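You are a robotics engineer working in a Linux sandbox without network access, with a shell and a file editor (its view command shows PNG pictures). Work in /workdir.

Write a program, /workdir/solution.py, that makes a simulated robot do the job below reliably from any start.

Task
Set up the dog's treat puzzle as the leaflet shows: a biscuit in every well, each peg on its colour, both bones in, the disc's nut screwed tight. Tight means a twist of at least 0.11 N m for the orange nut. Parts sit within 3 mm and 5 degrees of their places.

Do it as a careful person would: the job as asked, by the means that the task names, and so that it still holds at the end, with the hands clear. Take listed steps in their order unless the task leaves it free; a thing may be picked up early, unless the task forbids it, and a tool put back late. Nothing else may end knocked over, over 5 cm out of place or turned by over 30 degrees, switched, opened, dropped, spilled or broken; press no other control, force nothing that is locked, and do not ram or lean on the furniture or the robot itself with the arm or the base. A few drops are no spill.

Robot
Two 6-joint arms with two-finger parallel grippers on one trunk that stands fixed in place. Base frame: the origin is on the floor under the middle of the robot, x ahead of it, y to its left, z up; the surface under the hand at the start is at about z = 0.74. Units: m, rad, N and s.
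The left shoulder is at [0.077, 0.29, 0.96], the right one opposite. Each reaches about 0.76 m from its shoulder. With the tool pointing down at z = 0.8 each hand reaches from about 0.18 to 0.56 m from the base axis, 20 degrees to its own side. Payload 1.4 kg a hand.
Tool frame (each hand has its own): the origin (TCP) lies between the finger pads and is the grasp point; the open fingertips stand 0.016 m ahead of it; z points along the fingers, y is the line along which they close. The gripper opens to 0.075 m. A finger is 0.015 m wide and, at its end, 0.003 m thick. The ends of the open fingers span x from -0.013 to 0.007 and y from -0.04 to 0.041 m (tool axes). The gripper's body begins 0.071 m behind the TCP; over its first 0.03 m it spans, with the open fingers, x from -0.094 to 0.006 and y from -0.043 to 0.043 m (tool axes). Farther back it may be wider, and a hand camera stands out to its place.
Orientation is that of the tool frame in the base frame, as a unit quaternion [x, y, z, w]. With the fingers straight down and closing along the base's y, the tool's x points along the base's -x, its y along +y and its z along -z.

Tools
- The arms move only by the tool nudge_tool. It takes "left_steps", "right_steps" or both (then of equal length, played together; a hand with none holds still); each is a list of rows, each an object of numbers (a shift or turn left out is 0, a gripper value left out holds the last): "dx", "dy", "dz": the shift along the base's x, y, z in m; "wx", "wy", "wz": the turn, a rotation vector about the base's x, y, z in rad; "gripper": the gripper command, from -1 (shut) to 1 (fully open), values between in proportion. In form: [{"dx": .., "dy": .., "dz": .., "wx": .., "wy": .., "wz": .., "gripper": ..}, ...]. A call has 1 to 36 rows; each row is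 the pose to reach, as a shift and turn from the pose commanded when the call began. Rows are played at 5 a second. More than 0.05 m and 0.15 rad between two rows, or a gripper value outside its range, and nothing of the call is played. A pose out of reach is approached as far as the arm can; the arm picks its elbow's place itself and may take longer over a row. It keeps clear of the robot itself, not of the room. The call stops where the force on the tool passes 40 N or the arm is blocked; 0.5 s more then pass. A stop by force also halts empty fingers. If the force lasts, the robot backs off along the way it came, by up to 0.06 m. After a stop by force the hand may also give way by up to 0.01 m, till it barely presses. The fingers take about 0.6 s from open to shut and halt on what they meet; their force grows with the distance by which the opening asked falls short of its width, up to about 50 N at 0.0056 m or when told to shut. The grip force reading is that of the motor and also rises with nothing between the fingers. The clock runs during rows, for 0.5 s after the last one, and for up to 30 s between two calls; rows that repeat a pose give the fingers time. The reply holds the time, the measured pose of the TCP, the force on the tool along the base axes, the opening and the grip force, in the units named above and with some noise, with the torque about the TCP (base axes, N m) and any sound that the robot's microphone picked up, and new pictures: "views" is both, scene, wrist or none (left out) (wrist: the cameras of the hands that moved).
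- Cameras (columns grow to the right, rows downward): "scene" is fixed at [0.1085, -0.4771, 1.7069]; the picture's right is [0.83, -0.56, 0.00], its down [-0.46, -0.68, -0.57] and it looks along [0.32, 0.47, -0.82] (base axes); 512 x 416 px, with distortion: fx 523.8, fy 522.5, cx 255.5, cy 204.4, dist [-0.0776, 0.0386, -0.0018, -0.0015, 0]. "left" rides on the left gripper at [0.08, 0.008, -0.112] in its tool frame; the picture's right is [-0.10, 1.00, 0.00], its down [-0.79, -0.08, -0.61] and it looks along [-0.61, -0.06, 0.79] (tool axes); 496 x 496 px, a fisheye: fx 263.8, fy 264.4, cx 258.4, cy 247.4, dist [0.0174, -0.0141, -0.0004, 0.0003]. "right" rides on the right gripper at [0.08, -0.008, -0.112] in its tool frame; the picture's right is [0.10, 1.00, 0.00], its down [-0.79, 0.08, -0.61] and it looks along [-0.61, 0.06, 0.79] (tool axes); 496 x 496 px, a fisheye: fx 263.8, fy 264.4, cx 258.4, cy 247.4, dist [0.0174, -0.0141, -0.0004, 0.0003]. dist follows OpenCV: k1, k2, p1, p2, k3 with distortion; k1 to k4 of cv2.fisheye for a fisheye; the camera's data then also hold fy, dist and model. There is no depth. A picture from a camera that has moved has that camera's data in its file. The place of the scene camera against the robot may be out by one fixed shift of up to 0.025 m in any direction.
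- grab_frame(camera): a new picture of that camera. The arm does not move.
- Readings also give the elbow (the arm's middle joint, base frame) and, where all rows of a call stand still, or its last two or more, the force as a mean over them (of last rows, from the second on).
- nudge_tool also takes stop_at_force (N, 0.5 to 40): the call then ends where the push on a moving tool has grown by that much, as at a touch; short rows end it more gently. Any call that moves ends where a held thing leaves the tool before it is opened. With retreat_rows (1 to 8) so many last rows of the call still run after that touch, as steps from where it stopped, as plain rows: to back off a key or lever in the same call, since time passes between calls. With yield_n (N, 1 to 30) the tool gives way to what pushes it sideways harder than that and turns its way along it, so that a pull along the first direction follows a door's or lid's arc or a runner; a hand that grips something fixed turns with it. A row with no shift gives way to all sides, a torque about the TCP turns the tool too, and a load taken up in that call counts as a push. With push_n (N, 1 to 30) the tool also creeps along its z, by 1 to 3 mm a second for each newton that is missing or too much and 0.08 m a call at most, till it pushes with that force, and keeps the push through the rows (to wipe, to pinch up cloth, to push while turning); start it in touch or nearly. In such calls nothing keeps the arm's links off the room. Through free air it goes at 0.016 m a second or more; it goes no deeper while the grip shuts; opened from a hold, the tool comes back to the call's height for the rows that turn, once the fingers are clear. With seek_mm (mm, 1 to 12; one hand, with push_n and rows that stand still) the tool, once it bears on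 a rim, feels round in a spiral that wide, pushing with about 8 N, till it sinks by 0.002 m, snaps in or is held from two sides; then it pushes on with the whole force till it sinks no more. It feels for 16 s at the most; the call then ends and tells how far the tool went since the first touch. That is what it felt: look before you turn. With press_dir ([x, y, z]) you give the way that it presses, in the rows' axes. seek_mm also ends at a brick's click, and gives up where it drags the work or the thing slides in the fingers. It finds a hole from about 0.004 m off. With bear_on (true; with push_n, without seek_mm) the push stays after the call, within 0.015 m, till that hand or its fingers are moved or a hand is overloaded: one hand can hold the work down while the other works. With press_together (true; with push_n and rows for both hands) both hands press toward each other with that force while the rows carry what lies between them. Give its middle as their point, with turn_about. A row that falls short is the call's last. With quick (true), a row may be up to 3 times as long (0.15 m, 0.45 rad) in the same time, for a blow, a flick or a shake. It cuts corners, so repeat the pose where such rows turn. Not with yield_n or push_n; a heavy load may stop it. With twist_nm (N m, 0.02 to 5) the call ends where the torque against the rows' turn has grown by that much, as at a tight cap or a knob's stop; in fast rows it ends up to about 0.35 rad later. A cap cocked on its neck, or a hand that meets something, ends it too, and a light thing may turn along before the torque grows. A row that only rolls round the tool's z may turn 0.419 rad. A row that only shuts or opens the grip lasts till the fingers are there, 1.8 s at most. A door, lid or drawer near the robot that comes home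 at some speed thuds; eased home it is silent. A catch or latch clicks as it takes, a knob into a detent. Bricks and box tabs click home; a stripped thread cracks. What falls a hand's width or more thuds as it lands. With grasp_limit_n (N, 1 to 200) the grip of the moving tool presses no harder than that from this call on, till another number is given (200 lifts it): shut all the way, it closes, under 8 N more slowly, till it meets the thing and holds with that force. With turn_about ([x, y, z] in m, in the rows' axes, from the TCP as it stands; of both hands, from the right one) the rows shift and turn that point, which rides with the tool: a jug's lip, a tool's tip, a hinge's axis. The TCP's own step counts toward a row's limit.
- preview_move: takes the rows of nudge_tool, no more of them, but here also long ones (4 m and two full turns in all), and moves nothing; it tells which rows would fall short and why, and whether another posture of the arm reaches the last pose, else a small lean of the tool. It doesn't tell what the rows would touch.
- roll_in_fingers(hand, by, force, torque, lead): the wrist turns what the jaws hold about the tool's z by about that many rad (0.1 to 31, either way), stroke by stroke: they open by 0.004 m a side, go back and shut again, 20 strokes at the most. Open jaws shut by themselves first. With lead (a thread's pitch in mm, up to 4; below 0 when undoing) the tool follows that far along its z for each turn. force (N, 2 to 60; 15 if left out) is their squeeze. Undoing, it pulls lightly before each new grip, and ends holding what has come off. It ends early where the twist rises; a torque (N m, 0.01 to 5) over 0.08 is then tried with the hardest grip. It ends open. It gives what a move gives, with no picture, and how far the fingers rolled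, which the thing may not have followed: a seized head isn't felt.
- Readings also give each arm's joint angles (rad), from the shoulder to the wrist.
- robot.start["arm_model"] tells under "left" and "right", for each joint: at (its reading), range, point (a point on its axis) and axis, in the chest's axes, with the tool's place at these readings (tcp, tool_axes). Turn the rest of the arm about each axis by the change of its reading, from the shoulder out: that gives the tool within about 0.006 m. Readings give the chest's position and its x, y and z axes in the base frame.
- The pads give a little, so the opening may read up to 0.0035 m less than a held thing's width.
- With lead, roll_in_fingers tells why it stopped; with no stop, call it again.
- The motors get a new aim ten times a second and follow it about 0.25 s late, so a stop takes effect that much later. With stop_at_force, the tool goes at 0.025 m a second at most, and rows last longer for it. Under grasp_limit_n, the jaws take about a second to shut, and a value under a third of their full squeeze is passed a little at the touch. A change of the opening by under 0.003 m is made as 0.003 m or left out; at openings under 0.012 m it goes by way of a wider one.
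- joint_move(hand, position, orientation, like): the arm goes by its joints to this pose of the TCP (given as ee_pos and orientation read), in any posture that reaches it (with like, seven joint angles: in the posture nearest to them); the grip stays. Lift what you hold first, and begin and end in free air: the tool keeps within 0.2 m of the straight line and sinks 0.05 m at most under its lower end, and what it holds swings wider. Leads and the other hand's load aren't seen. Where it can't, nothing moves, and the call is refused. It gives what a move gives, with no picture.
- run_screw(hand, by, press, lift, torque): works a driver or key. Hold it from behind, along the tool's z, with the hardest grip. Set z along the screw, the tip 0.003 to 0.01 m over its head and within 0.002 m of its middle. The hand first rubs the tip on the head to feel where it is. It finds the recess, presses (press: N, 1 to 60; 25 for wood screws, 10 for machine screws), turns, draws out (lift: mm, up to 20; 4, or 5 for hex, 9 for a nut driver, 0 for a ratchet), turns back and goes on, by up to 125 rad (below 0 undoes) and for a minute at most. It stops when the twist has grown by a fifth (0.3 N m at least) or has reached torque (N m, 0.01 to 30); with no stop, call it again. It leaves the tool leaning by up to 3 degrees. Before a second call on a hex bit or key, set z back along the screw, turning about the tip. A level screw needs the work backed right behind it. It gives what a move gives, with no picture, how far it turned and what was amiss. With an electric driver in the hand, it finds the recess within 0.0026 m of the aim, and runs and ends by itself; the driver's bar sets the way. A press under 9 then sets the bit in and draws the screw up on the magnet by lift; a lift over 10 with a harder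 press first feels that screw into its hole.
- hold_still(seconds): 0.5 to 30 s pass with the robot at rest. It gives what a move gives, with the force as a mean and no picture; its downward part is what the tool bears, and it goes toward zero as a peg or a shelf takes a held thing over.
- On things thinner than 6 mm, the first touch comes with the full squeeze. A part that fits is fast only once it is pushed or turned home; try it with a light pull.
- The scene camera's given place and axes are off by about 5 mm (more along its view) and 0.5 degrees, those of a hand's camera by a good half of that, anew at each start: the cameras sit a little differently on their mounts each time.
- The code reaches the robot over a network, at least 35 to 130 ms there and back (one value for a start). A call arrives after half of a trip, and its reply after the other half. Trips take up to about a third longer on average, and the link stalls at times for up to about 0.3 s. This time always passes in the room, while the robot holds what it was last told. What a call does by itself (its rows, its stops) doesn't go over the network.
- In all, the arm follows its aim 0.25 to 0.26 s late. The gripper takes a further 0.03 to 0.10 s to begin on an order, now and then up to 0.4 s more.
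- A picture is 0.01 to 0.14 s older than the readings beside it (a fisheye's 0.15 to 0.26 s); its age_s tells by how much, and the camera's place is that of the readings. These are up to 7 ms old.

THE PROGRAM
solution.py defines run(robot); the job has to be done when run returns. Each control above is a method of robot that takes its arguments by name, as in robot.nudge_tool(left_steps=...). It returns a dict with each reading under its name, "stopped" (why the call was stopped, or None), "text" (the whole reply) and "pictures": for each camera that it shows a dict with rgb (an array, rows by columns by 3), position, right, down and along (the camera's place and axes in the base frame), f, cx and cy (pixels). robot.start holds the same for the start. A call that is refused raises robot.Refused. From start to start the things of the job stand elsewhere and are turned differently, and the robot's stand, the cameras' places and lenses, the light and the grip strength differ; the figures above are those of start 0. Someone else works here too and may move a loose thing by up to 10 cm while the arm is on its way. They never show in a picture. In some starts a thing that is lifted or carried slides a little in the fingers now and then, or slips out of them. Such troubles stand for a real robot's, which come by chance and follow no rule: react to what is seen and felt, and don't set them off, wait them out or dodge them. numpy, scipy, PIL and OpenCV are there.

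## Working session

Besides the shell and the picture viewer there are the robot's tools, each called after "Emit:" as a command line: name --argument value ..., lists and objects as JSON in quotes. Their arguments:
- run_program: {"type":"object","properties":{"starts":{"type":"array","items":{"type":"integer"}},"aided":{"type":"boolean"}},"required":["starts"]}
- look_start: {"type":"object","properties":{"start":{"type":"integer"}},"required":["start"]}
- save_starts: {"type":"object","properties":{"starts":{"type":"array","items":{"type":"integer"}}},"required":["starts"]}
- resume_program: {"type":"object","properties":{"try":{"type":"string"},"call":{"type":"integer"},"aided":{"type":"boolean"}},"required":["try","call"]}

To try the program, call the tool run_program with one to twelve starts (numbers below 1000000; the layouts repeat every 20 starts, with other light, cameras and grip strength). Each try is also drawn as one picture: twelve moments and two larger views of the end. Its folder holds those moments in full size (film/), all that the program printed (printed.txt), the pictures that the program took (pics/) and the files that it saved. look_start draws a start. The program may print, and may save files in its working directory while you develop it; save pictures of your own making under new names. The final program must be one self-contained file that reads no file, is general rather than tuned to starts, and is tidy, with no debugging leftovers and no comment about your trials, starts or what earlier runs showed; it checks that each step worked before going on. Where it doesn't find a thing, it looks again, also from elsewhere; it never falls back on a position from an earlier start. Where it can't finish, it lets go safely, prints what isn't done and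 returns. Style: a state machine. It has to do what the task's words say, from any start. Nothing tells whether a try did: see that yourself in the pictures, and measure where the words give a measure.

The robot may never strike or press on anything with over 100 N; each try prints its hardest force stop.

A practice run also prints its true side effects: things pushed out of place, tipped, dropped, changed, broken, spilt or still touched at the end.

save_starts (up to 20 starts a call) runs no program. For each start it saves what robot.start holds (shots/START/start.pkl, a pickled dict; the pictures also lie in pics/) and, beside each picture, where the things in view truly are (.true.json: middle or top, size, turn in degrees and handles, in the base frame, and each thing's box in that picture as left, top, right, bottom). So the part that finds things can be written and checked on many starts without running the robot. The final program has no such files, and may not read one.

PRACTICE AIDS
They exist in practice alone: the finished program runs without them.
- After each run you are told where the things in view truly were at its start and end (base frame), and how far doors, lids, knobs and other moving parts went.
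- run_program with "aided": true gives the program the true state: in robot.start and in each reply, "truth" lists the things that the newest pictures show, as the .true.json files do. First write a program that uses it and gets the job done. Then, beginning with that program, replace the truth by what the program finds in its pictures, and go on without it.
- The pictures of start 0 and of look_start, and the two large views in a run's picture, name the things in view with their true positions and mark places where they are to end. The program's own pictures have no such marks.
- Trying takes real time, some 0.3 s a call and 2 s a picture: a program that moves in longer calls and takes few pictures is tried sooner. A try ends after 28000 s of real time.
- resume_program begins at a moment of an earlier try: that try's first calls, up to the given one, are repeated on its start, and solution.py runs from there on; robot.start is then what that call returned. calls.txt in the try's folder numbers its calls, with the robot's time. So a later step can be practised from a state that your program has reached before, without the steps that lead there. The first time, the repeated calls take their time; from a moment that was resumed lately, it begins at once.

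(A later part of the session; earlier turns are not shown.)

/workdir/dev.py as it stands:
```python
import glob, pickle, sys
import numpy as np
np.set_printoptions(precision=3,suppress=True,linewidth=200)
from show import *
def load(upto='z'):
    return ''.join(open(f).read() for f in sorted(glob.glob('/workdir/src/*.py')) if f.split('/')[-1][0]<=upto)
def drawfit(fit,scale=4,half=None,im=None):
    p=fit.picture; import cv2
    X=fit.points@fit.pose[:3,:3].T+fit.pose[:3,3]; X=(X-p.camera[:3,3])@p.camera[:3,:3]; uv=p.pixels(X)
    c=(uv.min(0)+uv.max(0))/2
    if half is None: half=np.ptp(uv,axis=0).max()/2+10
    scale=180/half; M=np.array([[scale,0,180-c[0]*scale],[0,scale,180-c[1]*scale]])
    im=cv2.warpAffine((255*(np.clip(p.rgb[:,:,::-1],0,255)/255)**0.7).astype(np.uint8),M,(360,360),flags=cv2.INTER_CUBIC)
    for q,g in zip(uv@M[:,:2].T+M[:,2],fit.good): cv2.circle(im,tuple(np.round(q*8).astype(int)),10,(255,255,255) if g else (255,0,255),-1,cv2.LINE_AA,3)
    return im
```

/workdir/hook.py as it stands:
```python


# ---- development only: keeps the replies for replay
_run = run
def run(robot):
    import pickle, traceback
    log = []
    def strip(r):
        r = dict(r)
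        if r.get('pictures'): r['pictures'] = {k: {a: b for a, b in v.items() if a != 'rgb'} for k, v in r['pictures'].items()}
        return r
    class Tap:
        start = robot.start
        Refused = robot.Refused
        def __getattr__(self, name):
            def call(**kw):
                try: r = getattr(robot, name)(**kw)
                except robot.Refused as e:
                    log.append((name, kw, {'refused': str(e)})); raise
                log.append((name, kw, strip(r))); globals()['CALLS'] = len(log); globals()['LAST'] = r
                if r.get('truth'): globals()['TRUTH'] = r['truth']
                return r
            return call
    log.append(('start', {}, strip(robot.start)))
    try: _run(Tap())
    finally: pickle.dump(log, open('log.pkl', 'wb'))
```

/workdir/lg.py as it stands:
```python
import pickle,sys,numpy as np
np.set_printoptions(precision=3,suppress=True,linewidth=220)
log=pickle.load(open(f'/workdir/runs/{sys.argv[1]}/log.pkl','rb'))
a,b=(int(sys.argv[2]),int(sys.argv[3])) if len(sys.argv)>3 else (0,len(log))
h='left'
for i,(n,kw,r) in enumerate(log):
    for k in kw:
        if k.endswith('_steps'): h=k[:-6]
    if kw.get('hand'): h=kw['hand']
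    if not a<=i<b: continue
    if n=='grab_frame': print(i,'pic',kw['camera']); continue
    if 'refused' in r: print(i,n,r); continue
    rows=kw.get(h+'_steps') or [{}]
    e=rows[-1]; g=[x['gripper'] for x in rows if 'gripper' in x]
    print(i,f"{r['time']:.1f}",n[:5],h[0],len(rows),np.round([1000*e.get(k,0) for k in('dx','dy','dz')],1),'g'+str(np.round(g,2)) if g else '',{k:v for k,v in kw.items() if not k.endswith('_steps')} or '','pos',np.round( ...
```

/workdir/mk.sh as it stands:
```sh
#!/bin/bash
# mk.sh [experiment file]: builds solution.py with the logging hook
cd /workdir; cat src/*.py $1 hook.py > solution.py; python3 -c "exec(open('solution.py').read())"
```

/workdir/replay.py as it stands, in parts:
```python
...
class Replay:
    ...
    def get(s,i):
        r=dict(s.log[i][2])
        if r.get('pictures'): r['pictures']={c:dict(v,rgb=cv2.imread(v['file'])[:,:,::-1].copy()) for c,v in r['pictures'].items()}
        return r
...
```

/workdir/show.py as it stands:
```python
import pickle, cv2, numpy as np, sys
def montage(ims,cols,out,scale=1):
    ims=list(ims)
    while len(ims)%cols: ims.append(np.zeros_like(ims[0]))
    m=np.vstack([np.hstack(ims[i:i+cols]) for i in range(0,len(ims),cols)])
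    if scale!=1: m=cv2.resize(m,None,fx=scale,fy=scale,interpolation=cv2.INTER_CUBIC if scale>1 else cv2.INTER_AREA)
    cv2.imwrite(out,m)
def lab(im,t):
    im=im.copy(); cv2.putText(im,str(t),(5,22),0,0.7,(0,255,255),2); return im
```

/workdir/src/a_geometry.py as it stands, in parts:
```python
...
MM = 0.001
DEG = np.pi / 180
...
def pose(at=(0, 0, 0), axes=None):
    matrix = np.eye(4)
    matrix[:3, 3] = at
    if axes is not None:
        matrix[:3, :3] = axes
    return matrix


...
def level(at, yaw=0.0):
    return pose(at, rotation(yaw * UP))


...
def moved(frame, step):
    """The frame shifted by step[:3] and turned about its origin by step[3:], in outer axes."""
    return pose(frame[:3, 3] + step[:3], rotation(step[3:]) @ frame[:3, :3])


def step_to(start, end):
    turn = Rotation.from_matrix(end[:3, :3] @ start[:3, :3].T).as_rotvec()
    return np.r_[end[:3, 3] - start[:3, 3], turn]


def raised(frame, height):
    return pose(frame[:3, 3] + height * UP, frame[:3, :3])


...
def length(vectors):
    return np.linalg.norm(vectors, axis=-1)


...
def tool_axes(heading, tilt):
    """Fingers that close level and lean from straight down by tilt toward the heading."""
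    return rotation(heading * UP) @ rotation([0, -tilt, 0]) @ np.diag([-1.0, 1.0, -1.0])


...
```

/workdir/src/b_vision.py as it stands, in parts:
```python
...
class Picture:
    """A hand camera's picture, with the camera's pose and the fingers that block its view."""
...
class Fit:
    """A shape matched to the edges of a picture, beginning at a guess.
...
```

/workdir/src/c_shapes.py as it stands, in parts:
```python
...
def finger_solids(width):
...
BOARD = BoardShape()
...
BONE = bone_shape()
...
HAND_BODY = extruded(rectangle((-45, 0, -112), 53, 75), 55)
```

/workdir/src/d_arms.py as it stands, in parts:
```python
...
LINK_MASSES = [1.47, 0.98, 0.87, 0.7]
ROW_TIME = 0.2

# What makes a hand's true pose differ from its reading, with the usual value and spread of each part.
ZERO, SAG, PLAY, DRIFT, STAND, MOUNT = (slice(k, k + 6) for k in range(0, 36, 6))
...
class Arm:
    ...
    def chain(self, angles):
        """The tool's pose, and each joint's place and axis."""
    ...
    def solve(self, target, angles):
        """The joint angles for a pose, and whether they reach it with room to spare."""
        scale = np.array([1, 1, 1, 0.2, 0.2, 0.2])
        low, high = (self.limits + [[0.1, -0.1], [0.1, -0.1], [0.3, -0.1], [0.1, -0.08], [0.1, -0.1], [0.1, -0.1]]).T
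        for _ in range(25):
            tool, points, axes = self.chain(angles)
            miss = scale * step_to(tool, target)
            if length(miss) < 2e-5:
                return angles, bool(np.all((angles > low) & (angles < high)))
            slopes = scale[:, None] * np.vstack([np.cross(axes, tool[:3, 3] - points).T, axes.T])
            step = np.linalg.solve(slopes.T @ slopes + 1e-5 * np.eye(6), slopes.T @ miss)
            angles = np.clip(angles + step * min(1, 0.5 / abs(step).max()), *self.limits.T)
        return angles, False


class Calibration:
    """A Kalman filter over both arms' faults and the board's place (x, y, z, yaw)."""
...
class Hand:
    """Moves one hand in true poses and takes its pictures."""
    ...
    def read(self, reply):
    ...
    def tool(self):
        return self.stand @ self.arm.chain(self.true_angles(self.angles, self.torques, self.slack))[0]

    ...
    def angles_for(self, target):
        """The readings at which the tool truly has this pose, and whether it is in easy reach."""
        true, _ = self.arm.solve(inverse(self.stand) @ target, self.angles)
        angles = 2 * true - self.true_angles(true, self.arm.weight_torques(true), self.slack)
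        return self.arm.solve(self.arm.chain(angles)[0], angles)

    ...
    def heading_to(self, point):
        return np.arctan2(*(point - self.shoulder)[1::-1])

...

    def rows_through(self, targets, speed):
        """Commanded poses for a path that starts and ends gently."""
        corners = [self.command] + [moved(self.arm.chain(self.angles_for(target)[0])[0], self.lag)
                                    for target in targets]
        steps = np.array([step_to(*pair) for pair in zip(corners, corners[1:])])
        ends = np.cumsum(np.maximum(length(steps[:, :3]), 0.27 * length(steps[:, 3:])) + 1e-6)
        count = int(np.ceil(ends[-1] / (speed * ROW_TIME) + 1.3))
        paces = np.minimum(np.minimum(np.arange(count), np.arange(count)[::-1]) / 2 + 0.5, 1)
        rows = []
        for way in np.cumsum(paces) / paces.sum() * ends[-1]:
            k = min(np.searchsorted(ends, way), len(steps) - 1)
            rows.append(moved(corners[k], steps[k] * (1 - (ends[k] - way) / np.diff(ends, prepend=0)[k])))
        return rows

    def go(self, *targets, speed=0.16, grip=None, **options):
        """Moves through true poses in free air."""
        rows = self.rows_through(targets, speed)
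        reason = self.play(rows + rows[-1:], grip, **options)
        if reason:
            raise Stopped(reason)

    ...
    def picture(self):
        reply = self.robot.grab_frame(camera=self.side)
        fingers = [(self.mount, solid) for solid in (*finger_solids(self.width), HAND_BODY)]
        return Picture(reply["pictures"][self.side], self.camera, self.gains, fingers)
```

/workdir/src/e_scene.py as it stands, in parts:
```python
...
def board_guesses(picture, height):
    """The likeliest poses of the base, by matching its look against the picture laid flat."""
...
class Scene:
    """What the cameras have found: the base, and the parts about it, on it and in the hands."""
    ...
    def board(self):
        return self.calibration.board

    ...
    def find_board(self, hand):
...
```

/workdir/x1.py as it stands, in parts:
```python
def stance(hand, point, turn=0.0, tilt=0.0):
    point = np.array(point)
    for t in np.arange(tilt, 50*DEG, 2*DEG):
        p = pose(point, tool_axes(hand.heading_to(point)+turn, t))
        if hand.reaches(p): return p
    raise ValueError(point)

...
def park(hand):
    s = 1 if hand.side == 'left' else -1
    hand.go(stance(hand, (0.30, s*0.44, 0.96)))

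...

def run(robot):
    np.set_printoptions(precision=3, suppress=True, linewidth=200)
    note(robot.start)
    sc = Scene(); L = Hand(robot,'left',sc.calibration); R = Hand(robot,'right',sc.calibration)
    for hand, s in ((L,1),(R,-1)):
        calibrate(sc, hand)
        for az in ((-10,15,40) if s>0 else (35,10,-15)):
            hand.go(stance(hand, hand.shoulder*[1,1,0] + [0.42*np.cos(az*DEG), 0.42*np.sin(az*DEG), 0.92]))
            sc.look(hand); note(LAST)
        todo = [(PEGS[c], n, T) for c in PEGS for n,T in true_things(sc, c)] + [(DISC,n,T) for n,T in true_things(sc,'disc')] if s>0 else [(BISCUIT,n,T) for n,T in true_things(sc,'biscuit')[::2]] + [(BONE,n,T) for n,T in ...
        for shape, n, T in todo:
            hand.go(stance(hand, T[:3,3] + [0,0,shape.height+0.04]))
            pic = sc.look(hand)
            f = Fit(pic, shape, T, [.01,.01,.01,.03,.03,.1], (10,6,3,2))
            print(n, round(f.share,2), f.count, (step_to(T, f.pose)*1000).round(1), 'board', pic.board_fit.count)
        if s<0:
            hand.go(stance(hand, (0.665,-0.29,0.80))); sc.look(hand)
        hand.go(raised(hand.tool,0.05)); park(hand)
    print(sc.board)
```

```bash
cd /workdir && python3 - <<'EOF'
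s=open('x1.py').read()
s=s[:s.index('def run(robot)')]+'''
def run(robot):
    np.set_printoptions(precision=3, suppress=True, linewidth=200)
    sc = Scene(); hand = Hand(robot,'left',sc.calibration); s=1
    hand.go(stance(hand, (0.42, 0.11, 0.95))); sc.find_board(hand); b = sc.board[:3,3]
    for (dx,dy,dz),turn,tilt in [((-0.04,0.02,0.10),0,10),((-0.04,0.12,0.10),-45,0),((-0.02,-0.07,0.10),45,10),((-0.06,-0.05,0.17),10,0),((-0.13,0.06,0.08),0,20),((0.0,0.08,0.09),-20,0),((-0.02,-0.02,0.08),0,20)]:
        hand.go(stance(hand, b + [dx, dy, dz], turn*DEG, tilt*DEG))
        for k in range(3):
            hand.picture()
            hand.read(robot.hold_still(seconds=0.5))
'''
open('x2.py','w').write(s)
EOF
./mk.sh x2.py
cat > t4.py <<'EOF'
from dev import *
from replay import *
exec(load('e'))
R=Replay(sys.argv[1]); sc=Scene(); h=Hand(R,'left',sc.calibration); first=None; obs=[]
for i in range(1,len(R.log)):
    n,kw,_=R.log[i]; r=R.get(i)
    if n!='grab_frame':
        h.read(r)
        if n=='nudge_tool': first=None; print()
    else:
        fingers=[(h.mount,solid) for solid in (*finger_solids(h.width),HAND_BODY)]
        p=Picture(r['pictures']['left'],h.camera,1.0,fingers)
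        gs=board_guesses(p,0.778)[:3] if first is None else [f.pose]
        f=max([Fit(p,BOARD,g,[.02,.02,.02,.1,.1,.1],(20,14,10,10,6,3,2)) for g in gs],key=lambda f:f.count)
        if first is None: first=(f.pose,h.reading)
        print(i,round(f.share,2),'board',(step_to(first[0],f.pose)*1000).round(1),'reading',(step_to(first[1],h.reading)*1000).round(1),h.angles[2].round(2))
EOF
```

```text
(no output)
```

Emit:
run_program --starts '[5]' --aided true

```text
start 5: the program ran to its end; ended at 43 s after 51 calls; force stops 0; side effects: none; picture: runs/007_start5/film.png
truly, at the start (base frame, m): treat puzzle base middle [0.53, 0.085, 0.779], turned -90.0 degrees; dog biscuit middle [0.44, -0.196, 0.757], turned -167.0 degrees; dog biscuit middle [0.453, -0.25, 0.757], turned -127.0 degrees; dog biscuit middle [0.466, -0.305, 0.757], turned -87.0 degrees; dog biscuit middle [0.492, -0.186, 0.757], turned -47.0 degrees; dog biscuit middle [0.505, -0.241, 0.757], turned -7.0 degrees; dog biscuit middle [0.518, -0.295, 0.757], turned 33.0 degrees; dog biscuit middle [0.544, -0.177, 0.757], turned 73.0 degrees; dog biscuit middle [0.557, -0.231, 0.757], turned 113.0 degrees; dog biscuit middle [0.57, -0.286, 0.757], turned 153.0 degrees; red peg middle [0.462, 0.368, 0.769], turned -168.0 degrees; yellow peg middle [0.449, 0.433, 0.769], turned -168.0 degrees; blue peg middle [0.476, 0.303, 0.769], turned -168.0 degrees; bone lid middle [0.634, -0.145, 0.76], turned -77.0 degrees; bone lid middle [0.651, -0.218, 0.76], turned -77.0 degrees; green disc middle [0.609, 0.399, 0.761], turned -138.0 degrees
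truly, at the end (base frame, m): treat puzzle base middle [0.53, 0.085, 0.779], turned -90.0 degrees; dog biscuit middle [0.44, -0.196, 0.757], turned -167.0 degrees; dog biscuit middle [0.453, -0.25, 0.757], turned -127.0 degrees; dog biscuit middle [0.466, -0.305, 0.757], turned -87.0 degrees; dog biscuit middle [0.492, -0.186, 0.757], turned -47.0 degrees; dog biscuit middle [0.505, -0.241, 0.757], turned -7.0 degrees; dog biscuit middle [0.518, -0.295, 0.757], turned 33.0 degrees; dog biscuit middle [0.544, -0.177, 0.757], turned 73.0 degrees; dog biscuit middle [0.557, -0.231, 0.757], turned 113.0 degrees; dog biscuit middle [0.57, -0.286, 0.757], turned 153.0 degrees; red peg middle [0.462, 0.368, 0.769], turned -168.0 degrees; yellow peg middle [0.449, 0.433, 0.769], turned -168.0 degrees; blue peg middle [0.476, 0.303, 0.769], turned -168.0 degrees; bone lid middle [0.634, -0.145, 0.76], turned -77.0 degrees; bone lid middle [0.651, -0.218, 0.76], turned -77.0 degrees; green disc middle [0.609, 0.399, 0.761], turned -138.0 degrees
```

```bash
cd /workdir && python3 t4.py 007_start5
```

```text
2 0.93 board [0. 0. 0. 0. 0. 0.] reading [0. 0. 0. 0. 0. 0.] 1.0

4 0.94 board [0. 0. 0. 0. 0. 0.] reading [0. 0. 0. 0. 0. 0.] 1.12
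6 0.94 board [-0.1 -0.  -0.1  0.2  0.1  0.2] reading [-0.1 -0.  -0.1  0.2  0.4 -0.1] 1.12
8 0.94 board [-0.1  0.  -0.1  0.4  0.3  0.2] reading [-0.1  0.1 -0.2  0.3  0.6  0.1] 1.12

11 0.96 board [0. 0. 0. 0. 0. 0.] reading [0. 0. 0. 0. 0. 0.] 1.19
13 0.95 board [-0.  -0.  -0.  -0.6  0.2  1.3] reading [-0.2 -0.1 -0.  -0.1  0.4  1.9] 1.19
15 0.95 board [-0.1 -0.1 -0.1 -0.7  0.1  0.9] reading [-0.2 -0.1 -0.  -0.1  0.4  1.9] 1.19

18 0.93 board [0. 0. 0. 0. 0. 0.] reading [0. 0. 0. 0. 0. 0.] 0.55
20 0.93 board [-12.    8.6 -20.3  39.7  60.    1.1] reading [-0.6  0.6 -3.6  6.2  9.1  0.4] 0.53
22 0.93 board [-11.9   8.5 -20.3  39.6  59.8   0.9] reading [-0.5  0.5 -3.5  5.9  8.7  0.3] 0.53

25 0.96 board [0. 0. 0. 0. 0. 0.] reading [0. 0. 0. 0. 0. 0.] 0.53
27 0.96 board [ 0.   0.  -0.  -0.  -0.2  0.2] reading [0. 0. 0. 0. 0. 0.] 0.53
29 0.96 board [0.  0.1 0.  0.1 0.  0.2] reading [0. 0. 0. 0. 0. 0.] 0.53

32 0.91 board [0. 0. 0. 0. 0. 0.] reading [0. 0. 0. 0. 0. 0.] 1.99
34 0.14 board [  6.6 -10.2   4.3 -14.2  14.4  24.8] reading [-2.1  1.  -2.2  3.3  6.7 -0.1] 1.99
36 0.14 board [  6.7 -10.1   4.2 -17.6  12.1  25.6] reading [-2.2  1.1 -2.3  3.6  7.  -0. ] 1.99

39 0.96 board [0. 0. 0. 0. 0. 0.] reading [0. 0. 0. 0. 0. 0.] 0.68
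41 0.21 board [  0.3   4.1   1.6 108.5 -25.2  22.9] reading [-5.   2.3 -6.6  7.  26.4  3.5] 0.7
43 0.19 board [ -3.7   4.8   2.1 139.7 -53.4  22.8] reading [-3.8  2.  -5.2  5.5 21.2  1.6] 0.69

46 0.96 board [0. 0. 0. 0. 0. 0.] reading [0. 0. 0. 0. 0. 0.] 1.21
48 0.09 board [ -6.1 -13.5  14.9  10.   60.6  99.4] reading [-0.6  0.5 -1.8 -1.5  0.5 -0.1] 1.22
50 0.12 board [ -12.   -13.1   16.7  -96.7 -122.3   80.8] reading [-0.8  0.6 -1.8 -1.5  0.5 -0. ] 1.23
```

```bash
cd /workdir && ls runs/007_start5/pics/*left.png | xargs -n1 basename | tr '\n' ' '; python3 lg.py 007_start5 14 52 q | grep -v pic | cut -c1-220; python3 -c "
from replay import *
from show import *
import numpy as np
R=Replay('007_start5')
g=lambda i:R.get(i)['pictures']['left']['rgb'][:,:,::-1]
montage([lab(cv2.addWeighted(g(a),0.5,g(b),0.5,0),f'{a}+{b}') for a,b in [(18,20),(32,34),(39,41),(46,48)]],2,'tmp/m.png',1)
"
```

```text
000_left.png 002_left.png 004_left.png 007_left.png 009_left.png 013_left.png 015_left.png 017_left.png 021_left.png 023_left.png 025_left.png 029_left.png 031_left.png 033_left.png 037_left.png 039_left.png 041_left.png 045_left.png 047_left.png 049_left.png 053_left.png 055_left.png 057_left.png 14 13.0 hold_ l 1 [0 0 0]  {'seconds': 0.5} pos [486.7 188.9 878.4] F [0.94, -0.42, -0.24] Tz 0.02 w 0.0749 0.1 ('q', [0.316, 0.749, 0.0, 1.19, 1.105, 1.562, -0.71]) 
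16 14.2 hold_ l 1 [0 0 0]  {'seconds': 0.5} pos [486.7 188.9 878.4] F [0.7, -0.4, 0.08] Tz 0.01 w 0.0749 0.1 ('q', [0.316, 0.749, 0.0, 1.19, 1.105, 1.562, -0.71]) 
17 17.4 nudge l 13 [  16.8 -195.8    7.7]   pos [505.5  -2.7 893.3] F [-6.3, 4.2, -2.2] Tz 0.0 w 0.0749 0.1 ('q', [0.59, 1.068, 0.0, 0.55, 1.23, 1.731, 0.763]) 
19 18.6 hold_ l 1 [0 0 0]  {'seconds': 0.5} pos [504.9  -2.1 889.7] F [-5.08, 3.84, -1.62] Tz -0.02 w 0.0749 0.1 ('q', [0.59, 1.084, 0.0, 0.536, 1.243, 1.731, 0.763]) 
21 19.7 hold_ l 1 [0 0 0]  {'seconds': 0.5} pos [505.   -2.2 889.8] F [-4.64, 3.48, -1.31] Tz -0.01 w 0.0749 0.0 ('q', [0.59, 1.084, 0.0, 0.534, 1.243, 1.731, 0.763]) 
23 20.9 hold_ l 1 [0 0 0]  {'seconds': 0.5} pos [505.   -2.2 889.9] F [-4.32, 3.09, -1.35] Tz -0.01 w 0.0749 0.0 ('q', [0.59, 1.084, 0.0, 0.534, 1.243, 1.731, 0.763]) 
24 23.1 nudge l 8 [-42.1  19.5  67.2]   pos [482.    5.7 957. ] F [0.7, -0.3, 0.2] Tz 0.02 w 0.0749 0.1 ('q', [0.606, 0.944, 0.0, 0.531, 1.314, 1.606, 0.171]) 
26 24.3 hold_ l 1 [0 0 0]  {'seconds': 0.5} pos [482.    5.7 957. ] F [0.9, -0.24, -0.75] Tz 0.07 w 0.0749 0.1 ('q', [0.606, 0.944, 0.0, 0.531, 1.314, 1.606, 0.171]) 
28 25.5 hold_ l 1 [0 0 0]  {'seconds': 0.5} pos [482.    5.7 957. ] F [1.12, -0.63, -0.41] Tz 0.05 w 0.0749 0.0 ('q', [0.606, 0.944, 0.0, 0.531, 1.314, 1.606, 0.171]) 
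30 26.7 hold_ l 1 [0 0 0]  {'seconds': 0.5} pos [481.9   5.6 957. ] F [0.63, -0.37, -0.48] Tz 0.05 w 0.0749 0.1 ('q', [0.606, 0.944, 0.0, 0.531, 1.314, 1.606, 0.171]) 
31 28.9 nudge l 8 [-65.  109.6 -89.3]   pos [401.3 126.  870.7] F [2.4, -1.5, 0.6] Tz 0.01 w 0.0749 0.0 ('q', [0.471, 0.267, 0.0, 1.988, 0.433, 1.569, 0.002]) 
33 30.0 hold_ l 1 [0 0 0]  {'seconds': 0.5} pos [399.2 127.  868.5] F [1.96, -1.38, 0.76] Tz 0.02 w 0.0749 0.1 ('q', [0.471, 0.269, 0.0, 1.995, 0.433, 1.569, 0.002]) 
35 31.2 hold_ l 1 [0 0 0]  {'seconds': 0.5} pos [399.1 127.1 868.4] F [1.77, -1.18, 0.34] Tz -0.01 w 0.0749 0.0 ('q', [0.471, 0.269, 0.0, 1.995, 0.433, 1.569, 0.002]) 
37 32.4 hold_ l 1 [0 0 0]  {'seconds': 0.5} pos [399.  127.2 868.3] F [1.77, -1.37, 0.54] Tz 0.0 w 0.0749 0.1 ('q', [0.471, 0.269, 0.0, 1.995, 0.433, 1.569, 0.002]) 
38 34.6 nudge l 7 [129.7  26.2   6.2]   pos [532.3 148.  879.2] F [-7.6, 1.8, -1.2] Tz 0.04 w 0.0749 0.1 ('q', [0.333, 1.026, 0.0, 0.679, 1.267, 1.552, -0.325]) 
40 35.8 hold_ l 1 [0 0 0]  {'seconds': 0.5} pos [527.3 150.3 872.6] F [-6.06, 1.95, -1.53] Tz 0.02 w 0.0749 0.1 ('q', [0.332, 1.031, 0.0, 0.696, 1.272, 1.55, -0.323]) 
42 36.9 hold_ l 1 [0 0 0]  {'seconds': 0.5} pos [528.5 150.  874. ] F [-5.96, 1.81, -1.41] Tz -0.03 w 0.0749 0.1 ('q', [0.332, 1.031, 0.0, 0.689, 1.272, 1.55, -0.325]) 
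44 38.1 hold_ l 1 [0 0 0]  {'seconds': 0.5} pos [528.5 150.  874.1] F [-5.46, 1.73, -1.5] Tz 0.02 w 0.0749 0.0 ('q', [0.332, 1.031, 0.0, 0.689, 1.272, 1.55, -0.325]) 
45 39.9 nudge l 6 [ -19.9 -104.9   -3.1]   pos [509.2  47.1 870.2] F [4.5, -1.5, 0.6] Tz -0.04 w 0.0749 0.0 ('q', [0.51, 0.77, 0.0, 1.213, 0.716, 1.562, -0.005]) 
47 41.1 hold_ l 1 [0 0 0]  {'seconds': 0.5} pos [508.5  47.6 868.4] F [4.22, -2.19, 0.62] Tz -0.04 w 0.0749 0.0 ('q', [0.51, 0.768, 0.0, 1.223, 0.705, 1.56, -0.005]) 
49 42.2 hold_ l 1 [0 0 0]  {'seconds': 0.5} pos [508.4  47.7 868.4] F [3.76, -2.07, 0.9] Tz -0.05 w 0.0749 0.0 ('q', [0.51, 0.768, 0.0, 1.225, 0.705, 1.56, -0.005]) 
51 43.4 hold_ l 1 [0 0 0]  {'seconds': 0.5} pos [508.4  47.7 868.3] F [3.6, -1.91, 0.7] Tz -0.01 w 0.0749 0.1 ('q', [0.51, 0.768, 0.0, 1.225, 0.705, 1.56, -0.005]) 
```

View /workdir/tmp/m.png

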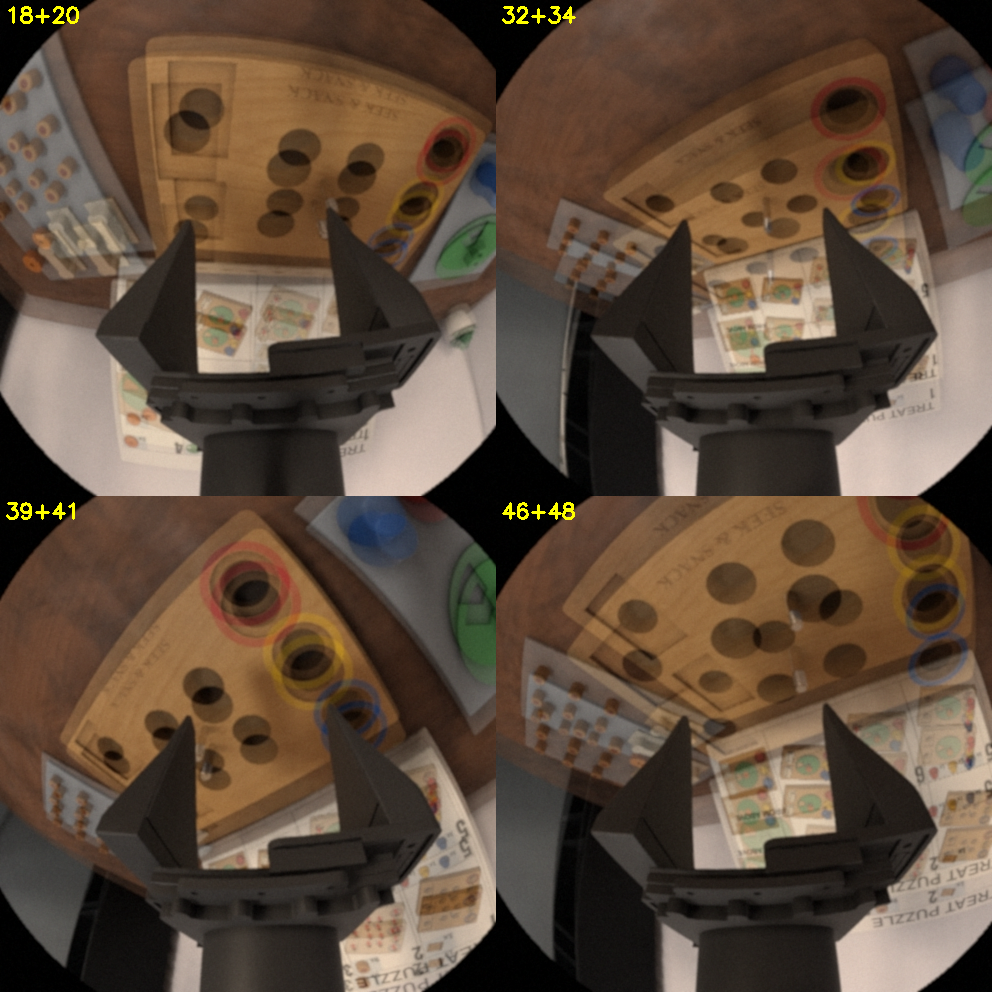

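```bash
cd /workdir && cat > t5.py <<'EOF'
from dev import *
exec(load('e'))
st=pickle.load(open('shots/0/start.pkl','rb'))
class R: start=st
cal=Calibration(); H={s:Hand(R,s,cal) for s in('left','right')}
print(H['left'].arm.limits.T, H['left'].shoulder)
a=H['left'].arm
for e in (0.1,0.2,0.3,0.5,0.7,0.9,1.2,1.5):
    q=np.array([0,1,e,1,1.57,0]); T,P,A=a.chain(q); print(e,length(P[3]-P[1]).round(4),end='; ')
print()
def least(h,p,heading=None,elbow=0.5):
    p=np.array(p)
    for t in range(0,60):
        T=pose(p,tool_axes(h.heading_to(p) if heading is None else heading*DEG,t*DEG))
        q,ok=h.arm.solve(T,h.arm.rest)
        if ok and q[2]>elbow: return t
for s,name,p,hd in [('left','stud',(0.53,0.085,0.81),None),('left','stud hover',(0.53,0.085,0.85),None),('left','disc',(0.61,0.42,0.765),None),('left','disc hover',(0.61,0.42,0.83),None),('left','blue',(0.598,0.195,0.80),None),('left','blue hover',(0.598,0.195,0.85),None),('left','c ++',(0.56,0.115,0.78),None),('left','c +-',(0.56,0.055,0.78),None),('left','c --',(0.50,0.055,0.78),None),
   ('right','nut',(0.67,-0.29,0.76),None),('right','nut hover',(0.67,-0.29,0.82),None),('right','bone',(0.65,-0.22,0.765),13),('right','bone',(0.635,-0.145,0.765),13),('right','recess',(0.582,-0.025,0.79),0),('right','recess hover',(0.582,-0.025,0.83),0),('right','recess',(0.478,-0.025,0.79),0),('right','bone well',(0.582,-0.025,0.78),None),('right','c --',(0.50,0.055,0.78),None),('right','c +-',(0.56,0.055,0.78),None),('right','c -+',(0.50,0.115,0.78),None),('right','far biscuit',(0.57,-0.29,0.765),None)]:
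    print(s,name,[least(H[s],p,hd,e) for e in (0.5,0.7,0.9,1.1)])
EOF
python3 t5.py
```

```text
[[-2.583 -1.536  0.035 -1.536  0.035 -2.059]
 [ 3.019  2.059  3.054  1.536  3.107  2.059]] [0.06  0.3   0.919]
0.1 0.515; 0.2 0.5162; 0.3 0.5161; 0.5 0.5119; 0.7 0.5027; 0.9 0.4885; 1.2 0.458; 1.5 0.4172; 
left stud [9, 12, 15, 20]
left stud hover [12, 14, 17, 22]
left disc [19, 21, 24, 29]
left disc hover [21, 23, 27, 31]
left blue [16, 18, 22, 26]
left blue hover [19, 21, 24, 29]
left c ++ [12, 14, 18, 22]
left c +- [18, 20, 23, 28]
left c -- [5, 7, 11, 15]
right nut [30, 32, 36, 41]
right nut hover [32, 34, 37, 42]
right bone [26, 29, 32, 37]
right bone [26, 29, 32, 37]
right recess [28, 30, 34, 39]
right recess hover [29, 32, 36, 41]
right recess [4, 6, 10, 16]
right bone well [25, 28, 31, 36]
right c -- [20, 22, 25, 30]
right c +- [31, 33, 37, 42]
right c -+ [29, 31, 35, 39]
right far biscuit [6, 9, 12, 16]
```

```bash
cd /workdir && python3 - <<'EOF'
s=open('src/d_arms.py').read()
a=s.index('    def rows_through'); b=s.index('    def go(')
s=s[:a]+'''    def rows_through(self, targets, speed):
        """Commanded poses for a path that starts and ends gently and that the joints can keep up with."""
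        path, times, angles = [self.command], [0.0], self.arm.solve(self.command, self.angles)[0]
        for target in targets:
            start = path[-1]
            step = step_to(start, moved(self.arm.chain(self.angles_for(target)[0])[0], self.lag))
            span = max(length(step[:3]), 0.27 * length(step[3:])) + 1e-6
            count = int(np.ceil(span / (15 * MM)))
            for k in range(1, count + 1):
                path.append(moved(start, step * k / count))
                before, angles = angles, self.arm.solve(path[-1], angles)[0]
                times.append(times[-1] + max(span / count / speed, abs(angles - before).max() / JOINT_SPEED))
        count = int(np.ceil(times[-1] / ROW_TIME + 1.3))
        paces = np.minimum(np.minimum(np.arange(count), np.arange(count)[::-1]) / 2 + 0.5, 1)
        places = np.interp(np.cumsum(paces) / paces.sum() * times[-1], times, np.arange(len(path)))
        index = np.minimum(places.astype(int), len(path) - 2)
        return [moved(path[k], step_to(path[k], path[k + 1]) * (place - k)) for k, place in zip(index, places)]

'''+s[b:]
s=s.replace("ROW_TIME = 0.2\n","ROW_TIME = 0.2\nJOINT_SPEED = 0.55\n")
s=s.replace('''        reply = self.robot.grab_frame(camera=self.side)
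''','''        self.read(self.robot.hold_still(seconds=0.5))
        reply = self.robot.grab_frame(camera=self.side)
''')
s=s.replace("[0.3, -0.1], [0.1, -0.08]","[0.6, -0.1], [0.1, -0.08]")
open('src/d_arms.py','w').write(s)
s=open('x1.py').read()
s=s.replace("hand.go(raised(hand.tool,0.05)); park(hand)","hand.go(stance(hand, hand.tool[:3,3]+[-0.05,0,0.06])); park(hand)")
s=s.replace("[.01,.01,.01,.03,.03,.1], (10,6,3,2))","[.01,.01,.01,.01,.01,.1], (10,6,3,2))").replace("[(BONE,n,T) for","[(BONE,n,T@level((0,0,0),np.pi/2)) for")
open('x1.py','w').write(s)
EOF
./mk.sh x1.py
```

```text
(no output)
```

Emit:
run_program --starts '[5,15]' --aided true

```text
start 5: the program crashed; ended at 78 s after 56 calls; force stops 0; side effects: none; picture: runs/008_start5/film.png
truly, at the start (base frame, m): treat puzzle base middle [0.53, 0.085, 0.779], turned -90.0 degrees; dog biscuit middle [0.44, -0.196, 0.757], turned -167.0 degrees; dog biscuit middle [0.453, -0.25, 0.757], turned -127.0 degrees; dog biscuit middle [0.466, -0.305, 0.757], turned -87.0 degrees; dog biscuit middle [0.492, -0.186, 0.757], turned -47.0 degrees; dog biscuit middle [0.505, -0.241, 0.757], turned -7.0 degrees; dog biscuit middle [0.518, -0.295, 0.757], turned 33.0 degrees; dog biscuit middle [0.544, -0.177, 0.757], turned 73.0 degrees; dog biscuit middle [0.557, -0.231, 0.757], turned 113.0 degrees; dog biscuit middle [0.57, -0.286, 0.757], turned 153.0 degrees; red peg middle [0.462, 0.368, 0.769], turned -168.0 degrees; yellow peg middle [0.449, 0.433, 0.769], turned -168.0 degrees; blue peg middle [0.476, 0.303, 0.769], turned -168.0 degrees; bone lid middle [0.634, -0.145, 0.76], turned -77.0 degrees; bone lid middle [0.651, -0.218, 0.76], turned -77.0 degrees; green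 disc middle [0.609, 0.399, 0.761], turned -138.0 degrees
truly, at the end (base frame, m): treat puzzle base middle [0.53, 0.085, 0.779], turned -90.0 degrees; dog biscuit middle [0.44, -0.196, 0.757], turned -167.0 degrees; dog biscuit middle [0.453, -0.25, 0.757], turned -127.0 degrees; dog biscuit middle [0.466, -0.305, 0.757], turned -87.0 degrees; dog biscuit middle [0.492, -0.186, 0.757], turned -47.0 degrees; dog biscuit middle [0.505, -0.241, 0.757], turned -7.0 degrees; dog biscuit middle [0.518, -0.295, 0.757], turned 33.0 degrees; dog biscuit middle [0.544, -0.177, 0.757], turned 73.0 degrees; dog biscuit middle [0.557, -0.231, 0.757], turned 113.0 degrees; dog biscuit middle [0.57, -0.286, 0.757], turned 153.0 degrees; red peg middle [0.462, 0.368, 0.769], turned -168.0 degrees; yellow peg middle [0.449, 0.433, 0.769], turned -168.0 degrees; blue peg middle [0.476, 0.303, 0.769], turned -168.0 degrees; bone lid middle [0.634, -0.145, 0.76], turned -77.0 degrees; bone lid middle [0.651, -0.218, 0.76], turned -77.0 degrees; green disc middle [0.609, 0.399, 0.761], turned -138.0 degrees
left found True [1.076 1.11  1.153]
  view 0.95 773 innov [ 0.3  4.2  0.5  7.  -7.3  2.6] spread [0.2 0.2 0.1 0.8 0.8 0.6]
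  fingers 0.84 157 [ 3.966 -0.154 -1.828 10.45  -0.751  2.138]
  view 0.96 393 innov [0.5 2.  0.2 8.2 0.8 0.4] spread [0.1 0.1 0.2 1.2 1.4 0.7]
  view 0.93 813 innov [ 2.1 -1.4  1.4  3.  -0.6  0.5] spread [0.1 0.1 0.1 0.7 0.8 0.6]
  view 0.96 708 innov [ 0.5 -0.5  0.2 -0.7  2.5  2.8] spread [0.1 0.1 0.1 0.7 0.7 0.6]
  view 0.8 434 innov [-0.3  0.2  1.9  1.5 -2.2 -1.5] spread [0.2 0.1 0.1 0.8 0.9 0.7]
  view 0.96 667 innov [ 3.9 -0.5  0.7  1.9  2.1 -0.3] spread [0.1 0.1 0.1 0.7 0.8 0.6]
  view 0.93 855 innov [-0.5  0.2 -0.5  2.  -0.2 -0.8] spread [0.1 0.1 0.1 0.5 0.5 0.6]
  fingers 0.91 171 [-0.48  -0.016  0.144  0.489 -3.248  2.954]
[[ -9.   31.3 -19.7 110.6 -15.9  33.9]
 [  0.    0.4  -2.1   9.4   4.5  -0. ]
 [ -2.8  -1.1  -0.6  -0.5  -1.1  -0.6]
 [ -0.3  -0.3  -0.6  -0.   -1.    0.5]
 [  4.   -0.    0.   -0.3 -17.4   0.4]
 [ -3.   -1.2   3.5  -8.6  -0.8  -1.9]]
blue peg 0.94 93 [  0.6   1.1  -1.3  -1.6 -10.5  27.9] board 331
yellow peg 0.93 94 [ -0.5   1.7   0.2   5.6 -21.3  38.6] board 139
red peg 0.94 95 [-0.   2.1 -0.8 -1.8 -4.5 24.5] board 246
green disc 0.92 343 [ 4.8  5.   3.6  1.  -2.5 63.3] board 57
right found True [1.116 1.169 1.219]
  view 0.94 703 innov [0.7 1.1 1.6 1.2 0.7 1.2] spread [0.1 0.1 0.1 0.7 0.8 0.6]
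  fingers 0.87 154 [-0.147  1.311 -0.541  2.001 -3.357 -0.336]
  view 0.94 399 innov [-0.4  0.3  0.3  2.5 -0.7  0.1] spread [0.1 0.2 0.2 0.9 1.3 0.8]
Traceback (most recent call last):
  File "solution.py", line 937, in run
    try: _run(Tap())
         ~~~~^^^^^^^
  File "solution.py", line 899, in run
    calibrate(sc, hand)
    ~~~~~~~~~^^^^^^^^^^
  File "solution.py", line 869, in calibrate
    hand.go(stance(hand, p, s*turn*DEG, tilt*DEG))
            ~~~~~~^^^^^^^^^^^^^^^^^^^^^^^^^^^^^^^
  File "solution.py", line 853, in stance
    raise ValueError(point)
ValueError: [0.525 0.114 0.884]

start 15: the program ran to its end; ended at 140 s after 106 calls; force stops 0; side effects: none; picture: runs/008_start15/film.png
truly, at the start (base frame, m): treat puzzle base middle [0.53, 0.085, 0.779], turned -90.0 degrees; dog biscuit middle [0.44, -0.203, 0.757], turned -166.0 degrees; dog biscuit middle [0.453, -0.257, 0.757], turned -126.0 degrees; dog biscuit middle [0.466, -0.312, 0.757], turned -86.0 degrees; dog biscuit middle [0.493, -0.193, 0.757], turned -46.0 degrees; dog biscuit middle [0.506, -0.248, 0.757], turned -6.0 degrees; dog biscuit middle [0.519, -0.302, 0.757], turned 34.0 degrees; dog biscuit middle [0.545, -0.184, 0.757], turned 74.0 degrees; dog biscuit middle [0.558, -0.238, 0.757], turned 114.0 degrees; dog biscuit middle [0.571, -0.293, 0.757], turned 154.0 degrees; red peg middle [0.463, 0.382, 0.769], turned -170.0 degrees; yellow peg middle [0.452, 0.448, 0.769], turned -170.0 degrees; blue peg middle [0.474, 0.317, 0.769], turned -170.0 degrees; bone lid middle [0.634, -0.152, 0.76], turned -76.0 degrees; bone lid middle [0.651, -0.225, 0.76], turned -76.0 degrees; green disc middle [0.611, 0.408, 0.761], turned -140.0 degrees
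truly, at the end (base frame, m): treat puzzle base middle [0.53, 0.085, 0.779], turned -90.0 degrees; dog biscuit middle [0.44, -0.203, 0.757], turned -166.0 degrees; dog biscuit middle [0.453, -0.257, 0.757], turned -126.0 degrees; dog biscuit middle [0.466, -0.312, 0.757], turned -86.0 degrees; dog biscuit middle [0.493, -0.193, 0.757], turned -46.0 degrees; dog biscuit middle [0.506, -0.248, 0.757], turned -6.0 degrees; dog biscuit middle [0.519, -0.302, 0.757], turned 34.0 degrees; dog biscuit middle [0.545, -0.184, 0.757], turned 74.0 degrees; dog biscuit middle [0.558, -0.238, 0.757], turned 114.0 degrees; dog biscuit middle [0.571, -0.293, 0.757], turned 154.0 degrees; red peg middle [0.463, 0.382, 0.769], turned -170.0 degrees; yellow peg middle [0.452, 0.448, 0.769], turned -170.0 degrees; blue peg middle [0.474, 0.317, 0.769], turned -170.0 degrees; bone lid middle [0.634, -0.152, 0.76], turned -76.0 degrees; bone lid middle [0.651, -0.225, 0.76], turned -76.0 degrees; green disc middle [0.611, 0.408, 0.761], turned -140.0 degrees
ead [1.1 1.  0.9 3.  3.5 2.1]
  view 0.97 730 innov [ 4.5 -3.7  4.3 -1.9 -1.   1.3] spread [0.1 0.1 0.1 0.8 0.8 0.6]
  view 0.8 425 innov [-1.2  0.8  0.4 -2.9  0.2 -1.9] spread [0.2 0.1 0.1 0.7 0.9 0.8]
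  view 0.96 682 innov [ 4.4 -1.   0.1 -0.5  0.6  0.5] spread [0.1 0.1 0.1 0.7 0.8 0.5]
  view 0.89 775 innov [-2.5 -0.6 -1.7 -0.7  5.7  1.8] spread [0.1 0.1 0.1 0.6 0.6 0.6]
  fingers 0.95 174 [-0.447  0.131  0.503  8.039 -0.694  2.046]
[[-41.8  33.  -36.9 159.1  30.7 -20.4]
 [  0.    0.9  -4.5  11.6   3.9  -0. ]
 [ -3.5  -2.1   0.   -0.3  -1.   -0.9]
 [ -0.7  -0.9  -1.6  -0.9   1.1  -1.9]
 [  4.   -0.    0.    4.  -17.1   1.7]
 [ -1.4   0.7   0.2   0.3  -1.7   1.4]]
blue peg 0.91 85 [ -0.3   1.9  -1.5  -4.2  -4.4 -23.4] board 331
yellow peg 0.98 92 [ -0.8   2.4  -0.6   3.7 -17.2  18.4] board 115
red peg 0.96 91 [ -0.8   3.7  -1.1  -3.9 -12.2  12.1] board 248
green disc 0.92 326 [ 4.6  5.5  1.6 -2.1  0.8 54.2] board 45
right found True [0.976 1.086 1.152]
  view 0.96 704 innov [0.1 0.5 0.2 1.5 1.4 0.1] spread [0.1 0.1 0.1 0.7 0.8 0.6]
  fingers 0.87 159 [ 0.119 -0.596 -2.043 -5.848  0.734 -1.441]
  view 0.97 348 innov [ 0.1 -0.2 -0.5  0.8  1.  -0.7] spread [0.1 0.2 0.2 1.  1.4 0.8]
  view 0.83 706 innov [ 0.3  0.1  0.8  2.5 -1.1 -1.2] spread [0.1 0.1 0.1 0.6 0.7 0.7]
  view 0.97 637 innov [ 0.2 -0.1 -0.2  0.7  1.3  0.7] spread [0.1 0.1 0.1 0.6 0.7 0.6]
  view 0.79 383 innov [ 0.7  1.   0.1  0.2 -3.  -0.9] spread [0.2 0.1 0.2 0.7 0.9 0.7]
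  view 0.95 619 innov [-0.8  0.4  0.   0.7  3.2  1.7] spread [0.1 0.1 0.1 0.6 0.7 0.6]
  view 0.95 827 innov [-0.4  0.3  0.   0.2  2.6  1.7] spread [0.1 0.1 0.1 0.5 0.5 0.5]
  fingers 0.95 176 [ 0.017  0.05   0.104 -0.524 -0.187 -1.235]
[[  1.1   3.3   0.3  -9.    9.6  -9.4]
 [  0.    0.8   0.3   4.2   6.   -0. ]
 [ -2.5  -0.5  -0.2  -0.2  -1.1  -0.5]
 [ -0.2  -0.    0.   -0.6   1.4   0.5]
 [  4.   -0.   -0.   -2.2 -15.6   0. ]
 [  0.1   1.1   2.    4.9  -2.    0. ]]
dog biscuit 0.97 71 [  1.9   0.5  -2.   -9.3   6.5 -36.8] board 126
dog biscuit 1.0 73 [ 1.1  0.4 -0.1 -2.3  7.8  9. ] board 54
dog biscuit 0.99 72 [  0.9   0.1  -1.6  -5.8   7.8 -26.2] board 106
dog biscuit 0.99 74 [ 0.5  0.   0.1 -5.9  7.  55.3] board 183
dog biscuit 1.0 77 [  0.3   0.4   1.6   0.7   6.1 -24.2] board 25
bone lid 1.0 180 [ 1.3 -0.1  0.3 -5.4  8.  -6.6] board 129
bone lid 0.99 178 [ 2.4  0.8 -0.2 -3.8  6.8 -9. ] board 25
[[ 1.     0.002  0.     0.535]
 [-0.002  1.     0.     0.083]
 [ 0.     0.     1.     0.778]
 [ 0.     0.     0.     1.   ]]
```

```bash
cd /workdir && head -24 runs/008_start5/printed.txt; head -24 runs/008_start15/printed.txt
```

```text
left found True [1.076 1.11  1.153]
  view 0.95 773 innov [ 0.3  4.2  0.5  7.  -7.3  2.6] spread [0.2 0.2 0.1 0.8 0.8 0.6]
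  fingers 0.84 157 [ 3.966 -0.154 -1.828 10.45  -0.751  2.138]
  view 0.96 393 innov [0.5 2.  0.2 8.2 0.8 0.4] spread [0.1 0.1 0.2 1.2 1.4 0.7]
  view 0.93 813 innov [ 2.1 -1.4  1.4  3.  -0.6  0.5] spread [0.1 0.1 0.1 0.7 0.8 0.6]
  view 0.96 708 innov [ 0.5 -0.5  0.2 -0.7  2.5  2.8] spread [0.1 0.1 0.1 0.7 0.7 0.6]
  view 0.8 434 innov [-0.3  0.2  1.9  1.5 -2.2 -1.5] spread [0.2 0.1 0.1 0.8 0.9 0.7]
  view 0.96 667 innov [ 3.9 -0.5  0.7  1.9  2.1 -0.3] spread [0.1 0.1 0.1 0.7 0.8 0.6]
  view 0.93 855 innov [-0.5  0.2 -0.5  2.  -0.2 -0.8] spread [0.1 0.1 0.1 0.5 0.5 0.6]
  fingers 0.91 171 [-0.48  -0.016  0.144  0.489 -3.248  2.954]
[[ -9.   31.3 -19.7 110.6 -15.9  33.9]
 [  0.    0.4  -2.1   9.4   4.5  -0. ]
 [ -2.8  -1.1  -0.6  -0.5  -1.1  -0.6]
 [ -0.3  -0.3  -0.6  -0.   -1.    0.5]
 [  4.   -0.    0.   -0.3 -17.4   0.4]
 [ -3.   -1.2   3.5  -8.6  -0.8  -1.9]]
blue peg 0.94 93 [  0.6   1.1  -1.3  -1.6 -10.5  27.9] board 331
yellow peg 0.93 94 [ -0.5   1.7   0.2   5.6 -21.3  38.6] board 139
red peg 0.94 95 [-0.   2.1 -0.8 -1.8 -4.5 24.5] board 246
green disc 0.92 343 [ 4.8  5.   3.6  1.  -2.5 63.3] board 57
right found True [1.116 1.169 1.219]
  view 0.94 703 innov [0.7 1.1 1.6 1.2 0.7 1.2] spread [0.1 0.1 0.1 0.7 0.8 0.6]
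  fingers 0.87 154 [-0.147  1.311 -0.541  2.001 -3.357 -0.336]
  view 0.94 399 innov [-0.4  0.3  0.3  2.5 -0.7  0.1] spread [0.1 0.2 0.2 0.9 1.3 0.8]
left found True [0.881 0.918 0.94 ]
  view 0.93 749 innov [-0.5  0.5  1.9 -5.1 -3.8  2.8] spread [0.1 0.1 0.1 0.7 0.8 0.6]
  fingers 0.87 158 [ 4.682 -1.144  1.038  6.829 -2.917  1.818]
  view 0.97 380 innov [ 1.5  1.4  0.2  1.1 -3.8  1.8] spread [0.1 0.1 0.2 1.4 1.5 0.7]
  view 0.2 166 innov [  6.2  -1.   -1.5   3.4 -19.3 -19.6] spread [1.1 1.  0.9 3.  3.5 2.1]
  view 0.97 730 innov [ 4.5 -3.7  4.3 -1.9 -1.   1.3] spread [0.1 0.1 0.1 0.8 0.8 0.6]
  view 0.8 425 innov [-1.2  0.8  0.4 -2.9  0.2 -1.9] spread [0.2 0.1 0.1 0.7 0.9 0.8]
  view 0.96 682 innov [ 4.4 -1.   0.1 -0.5  0.6  0.5] spread [0.1 0.1 0.1 0.7 0.8 0.5]
  view 0.89 775 innov [-2.5 -0.6 -1.7 -0.7  5.7  1.8] spread [0.1 0.1 0.1 0.6 0.6 0.6]
  fingers 0.95 174 [-0.447  0.131  0.503  8.039 -0.694  2.046]
[[-41.8  33.  -36.9 159.1  30.7 -20.4]
 [  0.    0.9  -4.5  11.6   3.9  -0. ]
 [ -3.5  -2.1   0.   -0.3  -1.   -0.9]
 [ -0.7  -0.9  -1.6  -0.9   1.1  -1.9]
 [  4.   -0.    0.    4.  -17.1   1.7]
 [ -1.4   0.7   0.2   0.3  -1.7   1.4]]
blue peg 0.91 85 [ -0.3   1.9  -1.5  -4.2  -4.4 -23.4] board 331
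yellow peg 0.98 92 [ -0.8   2.4  -0.6   3.7 -17.2  18.4] board 115
red peg 0.96 91 [ -0.8   3.7  -1.1  -3.9 -12.2  12.1] board 248
green disc 0.92 326 [ 4.6  5.5  1.6 -2.1  0.8 54.2] board 45
right found True [0.976 1.086 1.152]
  view 0.96 704 innov [0.1 0.5 0.2 1.5 1.4 0.1] spread [0.1 0.1 0.1 0.7 0.8 0.6]
  fingers 0.87 159 [ 0.119 -0.596 -2.043 -5.848  0.734 -1.441]
  view 0.97 348 innov [ 0.1 -0.2 -0.5  0.8  1.  -0.7] spread [0.1 0.2 0.2 1.  1.4 0.8]
```

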